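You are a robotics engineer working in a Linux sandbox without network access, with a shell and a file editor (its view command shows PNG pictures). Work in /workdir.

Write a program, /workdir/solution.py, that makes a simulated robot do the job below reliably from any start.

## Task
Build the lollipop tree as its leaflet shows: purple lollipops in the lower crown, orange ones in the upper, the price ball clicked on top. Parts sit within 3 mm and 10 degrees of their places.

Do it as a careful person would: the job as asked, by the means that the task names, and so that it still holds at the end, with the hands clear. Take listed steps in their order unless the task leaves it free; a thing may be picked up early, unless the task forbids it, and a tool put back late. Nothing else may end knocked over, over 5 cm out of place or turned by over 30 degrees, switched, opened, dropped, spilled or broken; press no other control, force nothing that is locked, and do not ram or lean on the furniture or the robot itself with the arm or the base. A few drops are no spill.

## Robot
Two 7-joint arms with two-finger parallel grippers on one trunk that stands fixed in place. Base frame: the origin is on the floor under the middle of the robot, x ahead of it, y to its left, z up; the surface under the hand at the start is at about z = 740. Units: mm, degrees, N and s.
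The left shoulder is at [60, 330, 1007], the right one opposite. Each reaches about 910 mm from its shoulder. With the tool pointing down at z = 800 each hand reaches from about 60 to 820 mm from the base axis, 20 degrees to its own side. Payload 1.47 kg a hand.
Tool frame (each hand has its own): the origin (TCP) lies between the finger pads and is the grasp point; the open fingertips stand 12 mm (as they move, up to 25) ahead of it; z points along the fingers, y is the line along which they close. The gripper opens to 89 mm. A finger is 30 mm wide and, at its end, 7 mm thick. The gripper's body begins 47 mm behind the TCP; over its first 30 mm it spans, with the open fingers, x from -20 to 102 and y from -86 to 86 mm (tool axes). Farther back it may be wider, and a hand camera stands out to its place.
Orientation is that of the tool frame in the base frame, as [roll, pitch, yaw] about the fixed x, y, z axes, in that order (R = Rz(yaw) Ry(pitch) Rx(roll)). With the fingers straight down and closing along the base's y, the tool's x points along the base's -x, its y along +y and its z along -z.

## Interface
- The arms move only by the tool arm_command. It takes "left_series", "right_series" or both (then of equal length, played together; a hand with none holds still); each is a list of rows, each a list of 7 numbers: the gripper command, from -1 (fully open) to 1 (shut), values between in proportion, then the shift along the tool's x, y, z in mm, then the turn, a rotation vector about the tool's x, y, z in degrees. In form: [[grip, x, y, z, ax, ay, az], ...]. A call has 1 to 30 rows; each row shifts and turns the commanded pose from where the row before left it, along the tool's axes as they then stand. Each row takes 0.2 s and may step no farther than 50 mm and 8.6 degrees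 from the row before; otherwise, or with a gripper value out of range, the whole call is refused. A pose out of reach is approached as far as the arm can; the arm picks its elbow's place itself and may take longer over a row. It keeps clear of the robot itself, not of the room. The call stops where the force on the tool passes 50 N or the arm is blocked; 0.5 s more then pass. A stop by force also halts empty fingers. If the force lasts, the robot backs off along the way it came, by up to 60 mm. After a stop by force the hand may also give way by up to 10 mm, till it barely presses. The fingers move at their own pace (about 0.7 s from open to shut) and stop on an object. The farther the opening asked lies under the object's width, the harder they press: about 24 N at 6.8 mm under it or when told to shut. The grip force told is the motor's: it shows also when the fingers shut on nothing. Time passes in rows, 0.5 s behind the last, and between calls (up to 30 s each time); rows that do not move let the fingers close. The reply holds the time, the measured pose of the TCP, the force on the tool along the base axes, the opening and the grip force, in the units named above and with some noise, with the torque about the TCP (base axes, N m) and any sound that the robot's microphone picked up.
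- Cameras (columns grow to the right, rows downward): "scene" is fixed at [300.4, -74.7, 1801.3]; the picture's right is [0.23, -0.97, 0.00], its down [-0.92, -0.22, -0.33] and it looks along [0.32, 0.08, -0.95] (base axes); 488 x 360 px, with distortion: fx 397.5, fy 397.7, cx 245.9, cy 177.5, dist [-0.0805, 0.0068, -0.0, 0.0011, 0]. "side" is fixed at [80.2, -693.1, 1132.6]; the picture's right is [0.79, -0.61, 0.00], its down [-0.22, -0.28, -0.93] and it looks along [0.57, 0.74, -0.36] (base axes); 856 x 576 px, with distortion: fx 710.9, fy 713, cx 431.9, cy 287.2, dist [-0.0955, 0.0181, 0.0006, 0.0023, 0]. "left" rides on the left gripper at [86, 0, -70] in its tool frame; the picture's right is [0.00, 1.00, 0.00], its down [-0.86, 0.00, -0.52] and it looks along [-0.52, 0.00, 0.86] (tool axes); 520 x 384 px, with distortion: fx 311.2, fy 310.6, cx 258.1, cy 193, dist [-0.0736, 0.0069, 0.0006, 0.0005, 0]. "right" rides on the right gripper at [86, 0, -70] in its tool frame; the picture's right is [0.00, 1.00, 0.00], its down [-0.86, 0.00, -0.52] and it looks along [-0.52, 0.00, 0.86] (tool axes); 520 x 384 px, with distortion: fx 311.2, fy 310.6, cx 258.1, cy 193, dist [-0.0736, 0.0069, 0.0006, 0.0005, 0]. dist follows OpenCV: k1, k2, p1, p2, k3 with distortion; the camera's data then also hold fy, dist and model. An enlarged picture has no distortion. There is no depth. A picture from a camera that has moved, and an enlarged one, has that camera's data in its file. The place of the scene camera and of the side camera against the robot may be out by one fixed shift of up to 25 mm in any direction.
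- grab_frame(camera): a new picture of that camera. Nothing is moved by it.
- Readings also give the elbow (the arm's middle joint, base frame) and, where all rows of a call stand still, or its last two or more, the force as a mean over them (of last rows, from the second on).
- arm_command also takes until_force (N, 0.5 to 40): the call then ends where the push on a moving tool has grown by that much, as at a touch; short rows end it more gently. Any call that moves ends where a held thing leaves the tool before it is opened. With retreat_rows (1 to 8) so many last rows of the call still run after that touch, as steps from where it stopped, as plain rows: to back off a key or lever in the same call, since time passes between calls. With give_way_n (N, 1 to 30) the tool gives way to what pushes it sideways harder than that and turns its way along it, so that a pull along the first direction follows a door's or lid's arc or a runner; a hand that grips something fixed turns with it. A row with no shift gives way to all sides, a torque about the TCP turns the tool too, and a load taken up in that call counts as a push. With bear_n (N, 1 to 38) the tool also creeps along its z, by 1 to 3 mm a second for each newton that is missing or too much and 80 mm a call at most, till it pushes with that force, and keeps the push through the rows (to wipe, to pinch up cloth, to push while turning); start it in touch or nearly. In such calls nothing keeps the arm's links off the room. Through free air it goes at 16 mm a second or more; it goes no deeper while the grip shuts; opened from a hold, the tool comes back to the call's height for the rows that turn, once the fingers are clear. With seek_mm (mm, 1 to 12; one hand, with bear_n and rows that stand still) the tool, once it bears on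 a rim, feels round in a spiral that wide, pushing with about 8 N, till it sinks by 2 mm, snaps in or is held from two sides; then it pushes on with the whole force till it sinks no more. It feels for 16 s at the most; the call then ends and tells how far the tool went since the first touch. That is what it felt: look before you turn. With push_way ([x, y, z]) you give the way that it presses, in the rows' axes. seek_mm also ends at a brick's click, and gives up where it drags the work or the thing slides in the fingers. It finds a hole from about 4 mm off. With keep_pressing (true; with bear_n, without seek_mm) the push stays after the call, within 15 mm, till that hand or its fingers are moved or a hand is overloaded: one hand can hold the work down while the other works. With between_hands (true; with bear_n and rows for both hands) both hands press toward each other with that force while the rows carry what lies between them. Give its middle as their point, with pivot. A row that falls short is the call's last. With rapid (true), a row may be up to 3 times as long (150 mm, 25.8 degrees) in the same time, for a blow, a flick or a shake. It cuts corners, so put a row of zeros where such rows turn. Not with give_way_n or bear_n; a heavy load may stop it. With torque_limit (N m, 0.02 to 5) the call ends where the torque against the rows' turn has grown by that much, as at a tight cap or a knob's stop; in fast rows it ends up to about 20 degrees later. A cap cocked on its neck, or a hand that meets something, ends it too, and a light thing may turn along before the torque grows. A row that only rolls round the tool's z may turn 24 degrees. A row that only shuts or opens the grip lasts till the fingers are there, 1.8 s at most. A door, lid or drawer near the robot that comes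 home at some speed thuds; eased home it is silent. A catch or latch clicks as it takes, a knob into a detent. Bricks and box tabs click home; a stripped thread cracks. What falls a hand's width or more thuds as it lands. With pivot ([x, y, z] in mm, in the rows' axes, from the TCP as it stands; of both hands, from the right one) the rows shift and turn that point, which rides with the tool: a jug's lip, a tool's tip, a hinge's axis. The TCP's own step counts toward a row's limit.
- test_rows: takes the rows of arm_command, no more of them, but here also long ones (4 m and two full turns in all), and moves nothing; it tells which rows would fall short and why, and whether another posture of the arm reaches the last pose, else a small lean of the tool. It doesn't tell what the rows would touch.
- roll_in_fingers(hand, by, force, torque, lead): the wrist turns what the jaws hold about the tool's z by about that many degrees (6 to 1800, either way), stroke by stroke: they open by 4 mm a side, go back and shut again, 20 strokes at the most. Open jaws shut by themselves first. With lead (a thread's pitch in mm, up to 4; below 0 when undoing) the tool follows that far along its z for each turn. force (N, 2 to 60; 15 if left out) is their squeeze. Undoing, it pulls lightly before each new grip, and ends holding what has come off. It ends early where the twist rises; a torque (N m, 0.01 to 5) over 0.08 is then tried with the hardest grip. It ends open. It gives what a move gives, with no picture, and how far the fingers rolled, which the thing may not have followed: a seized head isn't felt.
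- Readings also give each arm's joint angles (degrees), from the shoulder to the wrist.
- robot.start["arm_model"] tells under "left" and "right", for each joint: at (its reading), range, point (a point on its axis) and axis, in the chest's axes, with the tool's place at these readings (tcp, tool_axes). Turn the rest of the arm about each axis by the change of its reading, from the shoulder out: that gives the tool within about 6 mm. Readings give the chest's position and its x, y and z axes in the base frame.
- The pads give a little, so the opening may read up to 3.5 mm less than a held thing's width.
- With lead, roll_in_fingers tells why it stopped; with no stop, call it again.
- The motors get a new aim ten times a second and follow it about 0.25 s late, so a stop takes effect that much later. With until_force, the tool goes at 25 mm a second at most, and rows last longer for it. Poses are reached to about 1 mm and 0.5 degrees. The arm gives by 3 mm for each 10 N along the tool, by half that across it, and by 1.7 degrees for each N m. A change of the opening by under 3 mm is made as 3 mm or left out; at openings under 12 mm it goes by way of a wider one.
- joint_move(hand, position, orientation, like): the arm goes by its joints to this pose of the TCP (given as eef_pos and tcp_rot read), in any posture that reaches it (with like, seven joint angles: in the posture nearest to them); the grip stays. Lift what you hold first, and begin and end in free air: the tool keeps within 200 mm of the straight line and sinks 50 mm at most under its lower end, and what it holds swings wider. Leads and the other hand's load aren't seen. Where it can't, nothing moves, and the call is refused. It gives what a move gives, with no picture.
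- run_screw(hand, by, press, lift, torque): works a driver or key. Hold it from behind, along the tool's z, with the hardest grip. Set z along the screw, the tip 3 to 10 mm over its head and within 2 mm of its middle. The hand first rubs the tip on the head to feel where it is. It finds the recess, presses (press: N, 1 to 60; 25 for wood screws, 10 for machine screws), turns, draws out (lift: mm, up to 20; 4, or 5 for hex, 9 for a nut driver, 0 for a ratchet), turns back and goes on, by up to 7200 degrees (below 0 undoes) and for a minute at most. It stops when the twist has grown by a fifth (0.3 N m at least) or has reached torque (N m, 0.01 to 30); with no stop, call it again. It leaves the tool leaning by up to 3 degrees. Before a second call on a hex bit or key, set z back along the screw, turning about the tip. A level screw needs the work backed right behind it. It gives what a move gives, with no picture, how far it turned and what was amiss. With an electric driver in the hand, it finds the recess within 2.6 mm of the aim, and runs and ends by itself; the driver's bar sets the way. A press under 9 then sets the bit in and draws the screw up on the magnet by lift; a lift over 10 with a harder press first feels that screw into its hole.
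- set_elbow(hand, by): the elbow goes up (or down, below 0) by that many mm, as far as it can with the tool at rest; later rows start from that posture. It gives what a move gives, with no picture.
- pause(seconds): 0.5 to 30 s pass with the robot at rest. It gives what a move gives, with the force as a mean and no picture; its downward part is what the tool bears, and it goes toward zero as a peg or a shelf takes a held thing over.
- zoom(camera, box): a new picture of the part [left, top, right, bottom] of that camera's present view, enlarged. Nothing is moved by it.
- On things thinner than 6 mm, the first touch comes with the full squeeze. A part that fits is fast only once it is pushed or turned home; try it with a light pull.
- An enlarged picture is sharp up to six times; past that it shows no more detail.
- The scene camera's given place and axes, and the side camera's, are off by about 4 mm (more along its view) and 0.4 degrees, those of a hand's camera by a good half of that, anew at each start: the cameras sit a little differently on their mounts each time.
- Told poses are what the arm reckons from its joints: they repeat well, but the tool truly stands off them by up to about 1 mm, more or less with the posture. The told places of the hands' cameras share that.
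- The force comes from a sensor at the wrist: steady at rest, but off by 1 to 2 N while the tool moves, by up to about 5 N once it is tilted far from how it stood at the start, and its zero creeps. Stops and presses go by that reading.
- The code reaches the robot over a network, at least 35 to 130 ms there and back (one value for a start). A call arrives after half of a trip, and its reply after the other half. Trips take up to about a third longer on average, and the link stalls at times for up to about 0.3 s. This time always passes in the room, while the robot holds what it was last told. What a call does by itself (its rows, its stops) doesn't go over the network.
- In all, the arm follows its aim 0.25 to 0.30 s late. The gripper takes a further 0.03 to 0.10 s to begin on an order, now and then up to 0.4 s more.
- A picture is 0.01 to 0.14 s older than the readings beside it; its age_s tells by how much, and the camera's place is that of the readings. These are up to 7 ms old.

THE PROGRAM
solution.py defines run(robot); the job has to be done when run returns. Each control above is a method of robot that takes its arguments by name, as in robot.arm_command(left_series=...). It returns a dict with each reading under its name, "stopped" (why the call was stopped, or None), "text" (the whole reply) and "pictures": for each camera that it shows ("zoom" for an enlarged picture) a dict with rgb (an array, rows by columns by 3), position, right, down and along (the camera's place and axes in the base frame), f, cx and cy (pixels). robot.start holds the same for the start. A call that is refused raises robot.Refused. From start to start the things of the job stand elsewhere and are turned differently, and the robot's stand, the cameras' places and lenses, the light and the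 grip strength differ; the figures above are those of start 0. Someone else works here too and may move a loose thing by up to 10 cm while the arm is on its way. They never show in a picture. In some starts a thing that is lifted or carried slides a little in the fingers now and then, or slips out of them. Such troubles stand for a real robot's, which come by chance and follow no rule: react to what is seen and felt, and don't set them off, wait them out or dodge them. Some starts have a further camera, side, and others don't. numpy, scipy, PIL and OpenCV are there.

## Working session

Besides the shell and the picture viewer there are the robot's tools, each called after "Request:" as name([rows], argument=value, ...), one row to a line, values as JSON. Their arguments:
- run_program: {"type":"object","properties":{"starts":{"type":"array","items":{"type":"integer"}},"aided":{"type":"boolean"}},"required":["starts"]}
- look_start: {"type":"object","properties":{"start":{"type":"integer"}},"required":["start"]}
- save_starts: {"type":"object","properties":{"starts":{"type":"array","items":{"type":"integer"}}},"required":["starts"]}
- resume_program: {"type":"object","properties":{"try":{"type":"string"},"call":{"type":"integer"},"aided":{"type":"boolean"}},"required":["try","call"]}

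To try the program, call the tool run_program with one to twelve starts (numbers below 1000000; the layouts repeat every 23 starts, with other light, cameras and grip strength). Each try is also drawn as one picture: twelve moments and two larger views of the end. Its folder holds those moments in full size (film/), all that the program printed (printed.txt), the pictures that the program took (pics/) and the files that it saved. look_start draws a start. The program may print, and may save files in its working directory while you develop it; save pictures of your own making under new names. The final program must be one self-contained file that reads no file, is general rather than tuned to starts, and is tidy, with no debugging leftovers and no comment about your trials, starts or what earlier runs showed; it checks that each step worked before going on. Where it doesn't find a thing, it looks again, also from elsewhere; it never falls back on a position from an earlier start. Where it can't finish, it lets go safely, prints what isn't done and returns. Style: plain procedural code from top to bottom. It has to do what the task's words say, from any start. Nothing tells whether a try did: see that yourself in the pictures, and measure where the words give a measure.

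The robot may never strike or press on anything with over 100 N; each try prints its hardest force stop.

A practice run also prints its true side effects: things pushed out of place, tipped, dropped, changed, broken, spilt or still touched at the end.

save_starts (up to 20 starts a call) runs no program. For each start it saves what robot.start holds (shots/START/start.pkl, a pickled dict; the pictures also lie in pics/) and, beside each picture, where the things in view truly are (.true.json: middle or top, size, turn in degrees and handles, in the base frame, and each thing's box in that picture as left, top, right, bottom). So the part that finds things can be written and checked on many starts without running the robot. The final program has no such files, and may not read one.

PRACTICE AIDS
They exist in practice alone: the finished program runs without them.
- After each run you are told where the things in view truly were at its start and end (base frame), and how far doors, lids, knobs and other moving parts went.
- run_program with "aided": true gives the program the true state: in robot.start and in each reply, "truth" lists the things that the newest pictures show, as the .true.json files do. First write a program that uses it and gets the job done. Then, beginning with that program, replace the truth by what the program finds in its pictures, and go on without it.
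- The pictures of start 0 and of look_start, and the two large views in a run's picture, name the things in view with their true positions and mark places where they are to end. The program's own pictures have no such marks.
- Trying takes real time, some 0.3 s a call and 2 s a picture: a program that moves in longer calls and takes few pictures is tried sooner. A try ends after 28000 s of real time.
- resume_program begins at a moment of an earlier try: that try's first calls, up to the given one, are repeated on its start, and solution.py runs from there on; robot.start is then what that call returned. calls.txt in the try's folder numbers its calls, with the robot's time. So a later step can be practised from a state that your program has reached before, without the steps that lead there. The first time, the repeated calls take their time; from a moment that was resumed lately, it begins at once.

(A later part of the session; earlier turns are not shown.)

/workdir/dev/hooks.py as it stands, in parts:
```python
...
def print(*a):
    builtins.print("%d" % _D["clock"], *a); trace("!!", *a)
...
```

```bash
cd /workdir && sed -n 1480,1800p solution.py
```

```text
    return nose, POST_TOP - SEAT_HEIGHT[kind] - nose


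def blindness(kind, hold, width):
    """A cost for how poorly the hand's own camera can measure a part in this hold."""
    eye, fingers = np.array(CAMERA_PLACE), finger_solids(width)
    if kind in CROWN_OF:
        stick = place(hold, [[0, 0, -STICK_LENGTH], [0, 0, 25 - STICK_LENGTH]])
        unseen = hidden(eye, stick, fingers + [sphere(hold[:3, 3], HEAD_RADIUS)], 1) | ~in_sight(np.eye(4), stick)
        return 3 * unseen.sum() + 2.5 * ramp(abs(unit(stick[0] - eye) @ hold[:3, 2]), 0.6, 0.1)
    if kind in TUBES:
        return 6 * ramp(hidden(eye, corners_of(kind, hold)[::5], fingers, 0).mean(), 0.25, 0.75)
    return 2 * ramp(angle_between(hold[:3, 2], eye), 45, 70) * (kind == "spacer")


def plan_seating(cell, arm, part, hold, width, seat):
    """The best way into a seat with this hold: (cost, posture at the hover, the part's last pose), or None."""
    kind = part["kind"]
    nose, depth = nose_of(kind)
    if width < 10:
        return None
    goals = seat @ turn("z", range(0, 360, 8 if kind in ROUND else 72))
    lifts = np.r_[depth + 35, np.linspace(depth + ENTRY_GAP, 0, int(depth / 16) + 2)]
    paths = goals[:, None] @ shift(0, 0, lifts) @ inv(hold)
    solids = obstacles(cell, [part])
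    room = hand_gap(solids, paths[:, -1], width + RELEASE_GAP)
    room[room > 1.5] = hand_gap(solids, paths[room > 1.5], width + RELEASE_GAP).min(1)
    goals, paths, costs = goals[room > 1.5], paths[room > 1.5], 1.5 * tightness(room[room > 1.5], 8)
    mouth = place(seat, [[0, 0, nose + depth + 2]])
    costs += 3 * (1 - in_sight(paths[:, 1], mouth + turned([(25, -20), (25, 10)], 4)).mean(-1))
    if kind in CROWN_OF:
        sightlines = mouth + np.linspace(0.06, 0.9, 24)[:, None] * (place(paths[:, 1], [CAMERA_PLACE]) - mouth)
        costs += 7 * ramp(gaps(solids, sightlines, 0).min(1, initial=9), 3, -1)
    for cost, number, joints in best_postures(cell, arm, paths[:, [0, -1]], costs, solids):
        return cost + blindness(kind, hold, width), joints, goals[number]
    return None


def plan_laying(cell, arm, part, hold, width, spots):
    """The best way to lay a part down with this hold, given (poses, costs); returns like plan_seating."""
    goals, costs = spots
    fall = np.maximum(1 - lowest_point(goals @ inv(hold), width + 6), 0)
    goals, costs = (shift(0, 0, fall) @ goals)[fall < 15], (costs + fall / 2)[fall < 15]
    paths, solids = approach(goals @ inv(hold)), obstacles(cell, [part])
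    keep = np.flatnonzero(hand_gap(solids[1:], paths, width + RELEASE_GAP).min(1) > 4)
    for cost, number, joints in best_postures(cell, arm, paths[keep][:, [0, -1]], costs[keep], solids):
        return cost, joints, goals[keep[number]]
    return None


def plan_pressing(cell, arm, part, hold, width, seat):
    """The cost of pushing a part that is already on its way into the seat home with this hold, or None."""
    tools = shift(*(seat[:3, 3] - part["pose"][:3, 3])[:, None] * np.linspace(0, 1, 6)) @ part["pose"] @ inv(hold)
    room = hand_gap(obstacles(cell, [part]), tools, width + RELEASE_GAP).min()
    return (1 + tightness(room, 8),) if room > 1.5 and width > 10 else None


def plan_pick(cell, part, plan_onward, goal, arms, bound=np.inf, known=None):
    """The cheapest grasp whose hold also reaches the goal; `known` remembers the holds' onward costs."""
    rows, tools = grasps(cell, part)
    paths, solids, best, known = approach(tools), obstacles(cell, [part]), None, {} if known is None else known
    axes = slice(2 if plan_onward is plan_seating and part["kind"] in ROUND else 0, 4)
    for arm in arms:
        near = np.flatnonzero(length(spot(tools, 0, 0, -250) - arm["shoulder"]) < 730)
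        near = near[np.argsort(rows[near, 0])[:1500]]
        moving = 0.7 * ramp(length((paths[near, 0] - arm["tool"]) @ [100, 0, -100, 1]), 10, 40)
        options = best_postures(cell, arm, paths[near][:, [0, -1]], rows[near, 0] + moving, solids)
        for count, (cost, number, joints) in enumerate(options):
            if cost + 1 > bound or count > (60 if best else 200):
                break
            _, width, opening = rows[near[number]]
            hold = inv(tools[near[number]]) @ part["pose"]
            key = (arm["name"], *np.round(hold[:3, axes], 2).ravel())
            if key not in known:
                known[key] = plan_onward(cell, arm, part, hold, width, goal)
            if known[key] and cost + known[key][0] < bound:
                bound = cost + known[key][0]
                best = {"cost": bound, "arm": arm, "part": part, "joints": joints, "path": paths[near[number]],
                        "width": width, "opening": opening, "onward": plan_onward, "goal": goal}
    return best


def plan_direct(cell, kind):
    """The best plan that takes a loose part of this kind straight to the next seat, or None.

    Parts near the tree go first, parts that have given trouble last.
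    """
    seat, best, rank, known = next_seat(cell, kind), None, np.inf, {}
    for part in [part for part in loose_parts(cell) if part["kind"] == kind]:
        bias = 3 * max(part["tries"] - 1, 0) - 2 * ramp(length(middle_of(part) - middle_of(cell["stand"])), 190, 110)
        plan = plan_pick(cell, part, plan_seating, seat, cell["arms"].values(), min(rank - bias, WORST_COST), known)
        if plan:
            best, rank = plan, plan["cost"] + bias
    return best


def free_points(cell, part):
    """Three points on free stretches of the table, within easy reach and away from the tree."""
    points = np.transpose(grid(np.arange(cell["bounds"][0] + 110, 700, 20), span(400, 20), [TABLE + 12]))
    merit = gaps(obstacles(cell, [part])[1:], points, 0, 110.0) - length(points[:, :2] - [380, 0]) / 15
    merit -= np.maximum(210 - length(points - middle_of(cell["stand"])), 0) / 2
    for _ in range(3):
        point = points[np.argmax(merit)]
        merit[length(points - point) < 130] -= 25
        yield point[:2]


def set_on_table(kind, poses, point):
    """The poses shifted so that the part lies round that point and touches the table."""
    corners = corners_of(kind, poses)
    x, y, _ = ((corners.min(1) + corners.max(1)) / 2).T
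    return shift(point[0] - x, point[1] - y, TABLE - corners[..., 2].min(1)) @ poses


def handy_spots(cell, part):
    """Poses at rest on the table, each with the cost of building the part in from there."""
    kind, arms = part["kind"], cell["arms"].values()
    seat, poses, costs, known = next_seat(cell, kind), [], [], {}
    for point in free_points(cell, part):
        for rest in SHAPES[kind]["rests"]:
            upright = abs(rest[2, 2]) > 0.9
            for pose in set_on_table(kind, turn("z", range(0, 360, 360 if upright else 45)) @ rest, point):
                plan = plan_pick(cell, dict(part, pose=pose), plan_seating, seat, arms, WORST_COST, known)
                poses.append(pose @ turn("z", range(0, 360, 72 if kind in TUBES and not upright else 12)))
                costs.append(np.full(len(poses[-1]), plan["cost"] if plan else 2 * WORST_COST))
    return np.concatenate(poses), np.concatenate(costs)


def any_spots(cell, arm):
    """Poses in which the load touches the table with the hand above it; the lower it lies, the cheaper."""
    kind, turns = arm["load"]["kind"], hand_pose(*grid(span(150, 30), span(60, 15), span(30, 15))) @ arm["hold"]
    poses = np.concatenate([set_on_table(kind, turns, point) for point in free_points(cell, arm["load"])])
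    return poses, (spot(poses, *SHAPES[kind]["middle"])[:, 2] - TABLE) / 2


def plan_relocation(cell, parts):
    """A plan that lays one of the parts down in a handier place, or None."""
    for part in sorted(parts, key=lambda part: part["tries"]):
        if len(grasps(cell, part)[0]):
            plan = plan_pick(cell, part, plan_laying, handy_spots(cell, part), cell["arms"].values())
            if plan:
                return plan
    return None


def plan_clearing(cell, kind):
    """A plan that takes away a part of a later step which the grown tree would hem in, or None."""
    grown = [{"kind": one, "pose": seat} for one in set(STEPS) for seat in seats_for(cell, one)]
    later = dict(cell, clutter=cell["clutter"] + solids_of(grown))
    hemmed = [part for part in loose_parts(cell) if part["kind"] != kind and part["tries"] < 2
              and length(middle_of(part) - middle_of(cell["stand"])) < 180
              and not plan_pick(dict(later, parts=[part]), part, lambda *_: (1,), None, cell["arms"].values(), 14)]
    return plan_relocation(cell, hemmed)


def plan_nudge(cell, part, arms):
    """A plan that rolls a hemmed-in lollipop to its freer side under the shut fingertips, or None."""
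    head, solids = part["pose"][:3, 3], obstacles(cell, [part])
    aside = unit(np.cross(part["pose"][:3, 2], UP))
    aside = max((aside, -aside), key=lambda way: gaps(solids[1:], head + 18 * way, 0))
    offset, yaw, roll = grid(span(9, 3), [0, 90, 180, 270], span(20, 10))
    tips = frame(head, UP, aside) @ shift(offset, 0, HEAD_RADIUS) @ hand_pose(yaw, 0, roll)
    tools = tips @ shift(0, 0, -tip_reach(0))
    paths, costs = approach(tools), (offset + 9) / 3 + np.abs(roll) / 5 + yaw % 180 / 10
    swept = np.concatenate([paths, shift(*np.transpose([-3 * UP, 32 * aside])) @ tools[:, None]], 1)
    clear = np.flatnonzero((hand_gap(solids, swept, 0).min(1) > 1.5) & ((yaw % 180 == 0) | (np.abs(offset) < 4)))
    plans = [{"cost": cost, "arm": arm, "part": part, "joints": joints, "path": paths[clear[number]], "aside": aside}
             for arm in arms
             for cost, number, joints in best_postures(cell, arm, paths[clear][:, [0, -1]], costs[clear], solids)]
    return min(plans, key=lambda plan: plan["cost"], default=None)


def plan_freeing(cell, parts):
    """A plan that makes room round a part that can't be gripped: by taking a neighbour away, or by a nudge."""
    for part in sorted(parts, key=lambda part: part["tries"]):
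        corners = corners_of(part["kind"], part["pose"])
        neighbours = [other for other in loose_parts(cell)
                      if other is not part and gaps(solids_of([other]), corners, 0).min() < 40]
        plan = plan_relocation(cell, neighbours)
        if plan is None and part["kind"] in CROWN_OF:
            plan = plan_nudge(cell, part, cell["arms"].values())
        if plan:
            return plan
    return None


def plan_step(cell, kind):
    """The next plan toward building in a part of this kind, or None. An awkward hold gives way to a regrip."""
    clearing = plan_clearing(cell, kind)
    if clearing:
        return clearing
    direct = plan_direct(cell, kind)
    if direct is None:
        parts = [part for part in loose_parts(cell) if part["kind"] == kind]
        return plan_relocation(cell, parts) or plan_freeing(cell, parts)
    regrip = plan_relocation(cell, [direct["part"]]) if direct["cost"] > 7 and not direct["part"]["tries"] else None
    return regrip if regrip and regrip["cost"] < direct["cost"] + 1 else direct


# ---------------------------------------------------------------- taking and laying down

def confirm(cell, arm, part):
    """Measures a loose part from close by, and its neighbours with it."""
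    kind = part["kind"]
    view = look(cell, arm, corners_of(kind, part["pose"]), 20)
    found = [match(view, kind, part["pose"][None], lying_spread(kind), others(cell, part))]
    if found[0][1] < 0.7:
        found.append(match_lying(view, kind, middle_of(part), others(cell, part)))
    pose, share = max(found, key=lambda entry: entry[1])
    if share < 0.45:
        lose(cell, part, "isn't where it was")
    if part["eye"] is not None or length(pose[:3, 3] - part["pose"][:3, 3]) > 4:
        part["eye"] = view["camera"][:3, 3]
    part["pose"] = pose
    for other in loose_parts(cell):
        if other is not part and in_picture(view, corners_of(other["kind"], other["pose"])).all():
            pose, share = fit([view], other["kind"], other["pose"], lying_spread(other["kind"]), others(cell, other))
            other["pose"] = pose if share > 0.7 else other["pose"]


def measure_hold(cell, arm, free=True):
    """Finds how the load truly sits in the fingers, searching ever wider; tells whether it was made out."""
    kind, tool, pose = arm["load"]["kind"], arm["tool"], arm["tool"] @ arm["hold"]
    for border, slides, enough in ((16, (0, 5), 0.55), (60, (0, 5, 14), 0.4)):
        view = look(cell, arm, corners_of(kind, pose), border)
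        best, share = match_held(view, kind, pose, tool, slides, solids_of(tree_things(cell)), free)
        if share > enough:
            arm["hold"] = inv(tool) @ best
            return True
    return False


def close_on(cell, plan):
    """Goes down from the hover and grips the part."""
    arm, part = plan["arm"], plan["part"]
    hover, above, grasp = plan["path"]
    set_opening(cell, arm, plan["opening"])
    glide(cell, arm, [(hover, 20), (above, 15)])
    reply = glide(cell, arm, [(shift(0, 0, 22) @ grasp, 5), (shift(0, 0, 4) @ grasp, 2.5), (grasp, 1.3)], until_force=5)
    if reply["stopped"] and length(arm["tool"][:3, 3] - grasp[:3, 3]) > 3:
        glide(cell, arm, [(above, 10), (hover, 20)])
        raise RuntimeError("the fingers met something beside the %s" % part["kind"])
    set_opening(cell, arm, 0)
    if not max(plan["width"] - 5, 0.4) < arm["opening"] < plan["width"] + 4:
        let_go(cell, arm, plan["opening"], [above, hover])
        raise RuntimeError("the fingers didn't close on the %s" % part["kind"])
    arm.update({"load": part, "hold": inv(arm["tool"]) @ part["pose"], "held width": plan["width"]})


def hover_over(cell, plan):
    """Takes the hand over the plan's part and looks again; returns a like plan for where the part truly lies."""
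    arm, part = plan["arm"], plan["part"]
    part["tries"] += 1
    park(cell, other_arm(cell, arm))
    set_opening(cell, arm, 60)
    for _ in range(3):
        travel(cell, arm, plan["joints"])
        confirm(cell, arm, part)
        plan = (plan_nudge(cell, part, [arm]) if "aside" in plan
                else plan_pick(cell, part, plan["onward"], plan["goal"], [arm], plan["cost"] + 10))
        if plan is None or may_be_propped(cell, part):
            raise RuntimeError("the %s can't be taken as planned" % part["kind"])
        if posture_change(arm["joints"], plan["joints"]).max() < 25:
            return plan
    travel(cell, arm, plan["joints"])
    return plan


def pick(cell, plan):
    """Grips the part, lifts it and measures it in the fingers."""
    plan = hover_over(cell, plan)
    hover, above, grasp = plan["path"]
    close_on(cell, plan)
    glide(cell, plan["arm"], [(shift(0, 0, 6) @ grasp, 3), (above, 9), (hover, 18)])
    measure_hold(cell, plan["arm"])


def nudge(cell, plan):
    """Touches the part's top with the shut fingers and rolls it aside."""
    plan = hover_over(cell, plan)
    arm, (hover, above, touch) = plan["arm"], plan["path"]
    set_opening(cell, arm, 0)
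    glide(cell, arm, [(hover, 20), (above, 15)])
    glide(cell, arm, [(shift(0, 0, 6) @ touch, 4), (shift(0, 0, -5) @ touch, 0.8)], until_force=2.5)
    pressed = shift(0, 0, -1.5) @ arm["aim"]
    glide(cell, arm, [(pressed, 1), (shift(*32 * plan["aside"]) @ pressed, 2)], until_force=8)
    glide(cell, arm, [(shift(0, 0, 32) @ arm["aim"], 8), (hover, 18)])
    set_opening(cell, arm, 60)
    confirm(cell, arm, plan["part"])


def let_go(cell, arm, opening, way_out):
    if arm["load"]:
        arm["load"]["pose"], arm["load"] = arm["tool"] @ arm["hold"], None
    set_opening(cell, arm, opening)
    glide(cell, arm, zip(way_out, (8, 18)))


def lay_down(cell, arm, spots):
    """Sets the load down gently on the table."""
    part, width = arm["load"], arm["held width"]
    plan = (plan_laying(cell, arm, part, arm["hold"], width, spots)
            or plan_laying(cell, arm, part, arm["hold"], width, any_spots(cell, arm)))
    if plan is None:
        raise RuntimeError("there is no place to lay the %s down" % part["kind"])
    travel(cell, arm, plan[1])
    hover, above, tool = approach((plan[2] @ inv(arm["hold"]))[None])[0]
    glide(cell, arm, [(above, 15)])
    glide(cell, arm, [(shift(0, 0, 12) @ tool, 4), (tool, 1.2)], until_force=4)
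    let_go(cell, arm, width + RELEASE_GAP, [above, hover])
    set_opening(cell, arm, 60)
    confirm(cell, arm, part)


# ---------------------------------------------------------------- building in

def views_at_tree(cell, arm, kind, pose):
    """Enlarged views of a part at the tree by both cameras, each set true on a crown or the stand.

    There are none if neither camera sees the tree where it is known to stand.
    """
```

```bash
cd /workdir && sed -n 1800,2070p solution.py
```

```text
    """
    crowns = seated(cell, "narrow crown") + seated(cell, "wide crown")
    anchors = sorted(crowns, key=lambda crown: crown["kind"] != CROWN_OF.get(kind)) + [cell["stand"]]
    focus = place(cell["stand"]["pose"], turned([(10, 100), (10, POST_TOP)], 4))
    focus = np.r_[corners_of(anchors[0]["kind"], anchors[0]["pose"]) if crowns else focus, corners_of(kind, pose)]
    views, anchored = [], False
    for viewer in (arm, other_arm(cell, arm)):
        view = look(cell, viewer, focus)
        if viewer is not arm:
            view["fingers"] += moved(arm["tool"], finger_solids(arm["opening"])) + arm_solids(arm, arm["joints"])[:-1]
        for anchor in anchors:
            blockers = others(cell, anchor) + moved(pose, SHAPES[kind]["solids"])
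            spread = SEATED_SPREAD[:3] + [0.05] * 3 if anchor is cell["stand"] else SEATED_SPREAD
            seen, share = fit([view], anchor["kind"], anchor["pose"], spread, blockers)
            if share > 0.5:
                view["camera"], anchored = anchor["pose"] @ inv(seen) @ view["camera"], True
                break
        if share > 0.5 or viewer is arm:
            views.append(view)
    return views if anchored else []


def sight_load(cell, arm):
    """The load's pose as it is seen against the tree, or None if the tree isn't seen."""
    kind, pose = arm["load"]["kind"], arm["tool"] @ arm["hold"]
    views = views_at_tree(cell, arm, kind, pose)
    if not views:
        return None
    pose = views[0]["camera"] @ inv(views[0]["told"] @ arm["mount"]) @ pose
    seen, share = fit(views, kind, pose, [1.2, 1.2, 1.2, 1, 1, 1], others(cell, None), reach=2.5, pool=max)
    return seen if share > 0.45 else pose


def sight_seat(cell, arm, kind, seat):
    """The pose of a part that sits in the seat or part of the way in, or None if none is seen there."""
    nose, depth = nose_of(kind)
    views, blockers = views_at_tree(cell, arm, kind, seat), others(cell, None)
    if not views:
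        return None
    pivot, lean = [0, 0, nose + 10], 4.0 if kind in CROWN_OF else 0.5
    poses = variants(seat, seat @ shift(*pivot), [0], [0], np.arange(0, depth, 1.5), span(1.5 * lean, 2) * (lean > 1),
                     span(1.5 * lean, 2) * (lean > 1), span(36 * (kind not in ROUND), 4))
    home = poses[length(spot(poses, *pivot) - spot(seat, *pivot)) < 1]
    found = [fit(views, kind, pose, [0.5, 0.5, 1, lean, lean, 3], blockers, seat, pivot=pivot, pool=max)
             for pose in (seat, best_match(views, kind, home), best_match(views, kind, poses))]
    pose, share = found[np.argmax([evidence(views, kind, one, blockers) for one, _ in found] - np.array([0, 2, 12]))]
    return pose if share > 0.45 else None


def before_seat(pose, seat, kind):
    """The pose right before the seat; a round part is turned about its axis as little as may be."""
    if kind in ROUND:
        seat = frame(seat[:3, 3], seat[:3, 2], pose[:3, 0])
    return seat @ shift(0, 0, nose_of(kind)[1] + ENTRY_GAP)


def line_up(cell, arm, seat):
    """Brings the load right before its seat, by sight; returns its pose there, or None."""
    kind = arm["load"]["kind"]
    ends = [[0, 0, nose_of(kind)[0]], [0, 0, nose_of(kind)[0] + 40]]
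    for _ in range(5):
        pose = sight_load(cell, arm)
        if pose is None:
            break
        goal, hold = before_seat(pose, seat, kind), inv(arm["tool"]) @ pose
        miss = length(place(goal, ends) - place(pose, ends)).max()
        glide(cell, arm, [(goal @ inv(pose) @ arm["aim"], 6)])
        if miss < 1.5:
            return arm["tool"] @ hold
        measure_hold(cell, arm)
    return None


def push_in(cell, arm, pose, seat):
    """Slides the load along its seat's axis, slowly at the mouth and at the end, till it bears or clicks.

    Returns how far it then stands out of its seat.
    """
    part, hold, unloaded = arm["load"], inv(arm["tool"]) @ pose, arm["force"]
    depth, out = nose_of(part["kind"])[1], (inv(seat) @ pose)[2, 3]
    if part["kind"] in CROWN_OF:
        legs = [(5, [(depth - 6, 1.3), (4, 2.5), (-7, 1.0)])]
    elif part["kind"] == "price ball":
        legs = [(9, [(2, 1.3)])] + [(30, [(to, 1.0)]) for to in (-8, -12, -16, -20, -24, -28, -32)]
    else:
        legs = [(8, [(depth - 29, 1.8)]), (15, [(6, 3.5), (-6, 1.3)])]
    start = shift(*-out * seat[:3, 2]) @ arm["aim"]
    for force, stretches in legs:
        way = [(shift(*to * seat[:3, 2]) @ start, step) for to, step in stretches if to < out]
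        if way:
            reply = glide(cell, arm, way, until_force=force)
            part["clicked"] = any(sound in (reply.get("heard") or "") for sound in ("snap", "click"))
            if reply["stopped"] or part["clicked"] or length(arm["force"] - unloaded) > 28:
                break
    firmly = length(arm["force"] - unloaded) > 25
    if length(arm["aim"][:3, 3] - arm["tool"][:3, 3]) > 1:
        glide(cell, arm, [(arm["tool"], 3)])
    before = arm["hold"]
    measure_hold(cell, arm, free=False)
    out = (inv(seat) @ arm["tool"] @ (hold + arm["hold"] - before))[2, 3]
    part["clicked"] |= firmly and out < 1.5
    return out


def press_home(cell, part, seat):
    """Grips a part that stands proud of its seat and pushes it in; returns the arm that did."""
    plan = plan_pick(cell, part, plan_pressing, seat, cell["arms"].values())
    if plan is None:
        raise RuntimeError("the %s can't be pressed home" % part["kind"])
    arm, (hover, above, _) = plan["arm"], plan["path"]
    park(cell, other_arm(cell, arm))
    travel(cell, arm, plan["joints"])
    close_on(cell, plan)
    push_in(cell, arm, part["pose"], seat)
    let_go(cell, arm, plan["width"] + RELEASE_GAP, [above, hover])
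    return arm


def check_seat(cell, arm, part, seat):
    """Looks whether the part is at its seat. One that stands proud is pressed home; a ring that hangs stays loose."""
    kind = part["kind"]
    for _ in range(3):
        cell["parts"] = [other for other in cell["parts"] if other is not part]
        pose = sight_seat(cell, arm, kind, seat)
        if pose is None:
            return False
        out = (inv(seat) @ pose)[2, 3]
        part.update(pose=pose, seated=kind in ROUND or out < nose_of(kind)[1] - 25)
        cell["parts"].append(part)
        if not part["seated"] or (out < 2.2 and (part["clicked"] or kind != "price ball")):
            return True
        arm = press_home(cell, part, seat)
    raise RuntimeError("the %s isn't seen to go home" % kind)


def build_in(cell, arm):
    """Takes the load to the next seat and puts it in; tells whether the hold allowed that."""
    part, width = arm["load"], arm["held width"]
    kind = part["kind"]
    depth, offsets = nose_of(kind)[1], [0, 0, 1, -1, 2, -2]
    for _ in range(10):
        plan = plan_seating(cell, arm, part, arm["hold"], width, next_seat(cell, kind))
        if plan is None or not offsets:
            return False
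        _, joints, seat = plan
        travel(cell, arm, joints)
        hover, planned = arm["aim"], arm["hold"]
        if not measure_hold(cell, arm) and kind not in TUBES:
            return False
        if length((arm["hold"] - planned) @ [0, 0, -80, 1]) > 6:
            continue
        sightline = unit(spot(inv(seat) @ arm["tool"], *CAMERA_PLACE) * [1, 1, 0])
        offset = shift(*2.5 * offsets[0] * sightline) if kind in ROUND else turn("z", 7 * offsets[0])
        pose = line_up(cell, arm, seat @ offset)
        if pose is None:
            glide(cell, arm, [(hover, 10)])
            sight_stand(cell, other_arm(cell, arm))
            park(cell, other_arm(cell, arm))
            continue
        entry = arm["aim"]
        out = push_in(cell, arm, pose, seat)
        if (-3.5 if kind in CROWN_OF else -6) < out < (3.5 if kind in ROUND else depth - 31):
            let_go(cell, arm, width + RELEASE_GAP, [shift(*24 * seat[:3, 2]) @ arm["aim"], hover])
            found = check_seat(cell, arm, part, seat)
            if not found:
                lose(cell, part, "isn't seen in its seat")
            return True
        offsets.pop(0)
        glide(cell, arm, [(entry, 4), (hover, 10)])
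    return False


def recover(cell, kind):
    """Finds the parts that have gone missing: on the tree, if one was lost near it, or on the table."""
    if cell["lost at"] is not None and length((cell["lost at"] - middle_of(cell["stand"]))[:2]) < 130:
        for arm in cell["arms"].values():
            if missing(cell, kind):
                sight_stand(cell, arm)
                check_seat(cell, arm, new_part(kind, None), next_seat(cell, kind))
    find_parts(cell)


def do_step(cell, kind):
    """Does the next thing toward building in a part of this kind."""
    arm = next((arm for arm in cell["arms"].values() if arm["load"]), None)
    if arm is None:
        parts = [part for part in loose_parts(cell) if part["kind"] == kind]
        if cell["lost at"] is not None or not parts:
            return recover(cell, kind)
        for part in [part for part in loose_parts(cell) if may_be_propped(cell, part)]:
            pose = sight_propped(cell, part["kind"], part["eye"], middle_of(part), others(cell, part))
            part.update(pose=part["pose"] if pose is None else pose, eye=None)
        plan = plan_step(cell, kind)
        if plan is None:
            lose(cell, parts[0], "can't be taken where it seems to lie")
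        if "aside" in plan:
            return nudge(cell, plan)
        pick(cell, plan)
        arm = plan["arm"]
        if plan["onward"] is plan_laying:
            return lay_down(cell, arm, plan["goal"])
    if arm["load"]["kind"] != kind or not build_in(cell, arm):
        lay_down(cell, arm, handy_spots(cell, arm["load"]))


# ---------------------------------------------------------------- the job

def new_cell(robot):
    """What is known at the start. Till the room has been seen, the arms stay close to the shoulders."""
    cell = {"robot": robot, "arms": {}, "room": room_solids(1000, -530, 530), "clutter": [], "parts": [],
            "stand": None, "lost at": None, "holds": {}}
    for hand in ("left", "right"):
        cell["arms"][hand] = {**arm_links(robot.start, hand), "name": hand, "mount": np.eye(4),
                              "table colour": None, "grip": -1.0, "load": None, "refused": [], "shunned": []}
    take_readings(cell, robot.start)
    for arm in cell["arms"].values():
        arm["aim"] = arm["tool"]
        choose_home(cell, arm)
    return cell


def steps_left(cell):
    return [kind for number, kind in enumerate(STEPS) if STEPS[:number].count(kind) >= len(seated(cell, kind))]


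def inspect(cell):
    """Looks at the finished tree from above: the ball and every lollipop have to be in their seats still."""
    arm = nearest_arm(cell, middle_of(cell["stand"]))
    sight_stand(cell, arm)
    for part in [part for part in cell["parts"] if part["kind"] in ROUND]:
        go_above(cell, arm, cell["stand"]["pose"][:3, 3], 400)
        if not check_seat(cell, arm, part, seat_of(cell, part)):
            lose(cell, part, "is no longer seen in its seat")


def withdraw(cell):
    """Lays down what a hand still holds, and takes both hands away from the table."""
    for arm in sorted(cell["arms"].values(), key=lambda arm: not arm["load"]):
        try:
            if arm["load"]:
                lay_down(cell, arm, any_spots(cell, arm))
            park(cell, arm)
        except (RuntimeError, cell["robot"].Refused) as trouble:
            print("While withdrawing:", trouble)


def run(robot):
    cell = new_cell(robot)
    surveyed = inspected = False
    fewest, tries = len(STEPS), 0
    while not inspected and tries < 12:
        try:
            if not surveyed:
                survey(cell)
                surveyed = True
            elif steps_left(cell):
                do_step(cell, steps_left(cell)[0])
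            else:
                inspect(cell)
                inspected = True
        except (RuntimeError, robot.Refused) as trouble:
            print("Trying again:", trouble)
        tries = 0 if len(steps_left(cell)) < fewest else tries + 1
        fewest = min(fewest, len(steps_left(cell)))
    withdraw(cell)
    if inspected:
        print("The tree is built.")
    else:
        print("Not done:", ", ".join(steps_left(cell) or ["the last check of the tree"]))
```

```bash
cd /workdir && cp solution.py old/final_2.py && rm -rf old/src_d && cp -r src old/src_d && python3 - <<'E'
import ast,re
s=open('solution.py').read()
t=ast.parse(s)
names=[n.name for n in t.body if isinstance(n,ast.FunctionDef)]
for n in t.body:
    if isinstance(n,ast.Assign):
        for x in ast.walk(n.targets[0]):
            if isinstance(x,ast.Name): names.append(x.id)
print([n for n in names if len(re.findall(r'\b'+n+r'\b',s))<2])
import builtins
for f in [n for n in t.body if isinstance(n,ast.FunctionDef)]:
    st={x.id for x in ast.walk(f) if isinstance(x,ast.Name) and isinstance(x.ctx,ast.Store)}|{a.arg for a in ast.walk(f) if isinstance(a,ast.arg)}|{g.name for g in ast.walk(f) if isinstance(g,ast.FunctionDef) and g is not f}|{h.name for h in ast.walk(f) if isinstance(h,ast.ExceptHandler) and h.name}
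    ld={x.id for x in ast.walk(f) if isinstance(x,ast.Name) and isinstance(x.ctx,ast.Load)}
    un=st-ld-{'_'}
    undefined=ld-st-set(names)-set(dir(builtins))-{'np','cv2','inv','ndimage','Rotation'}
    if un or undefined: print(f.name,un,undefined)
E
```

```text
[]
plan_pressing {'arm'} set()
```

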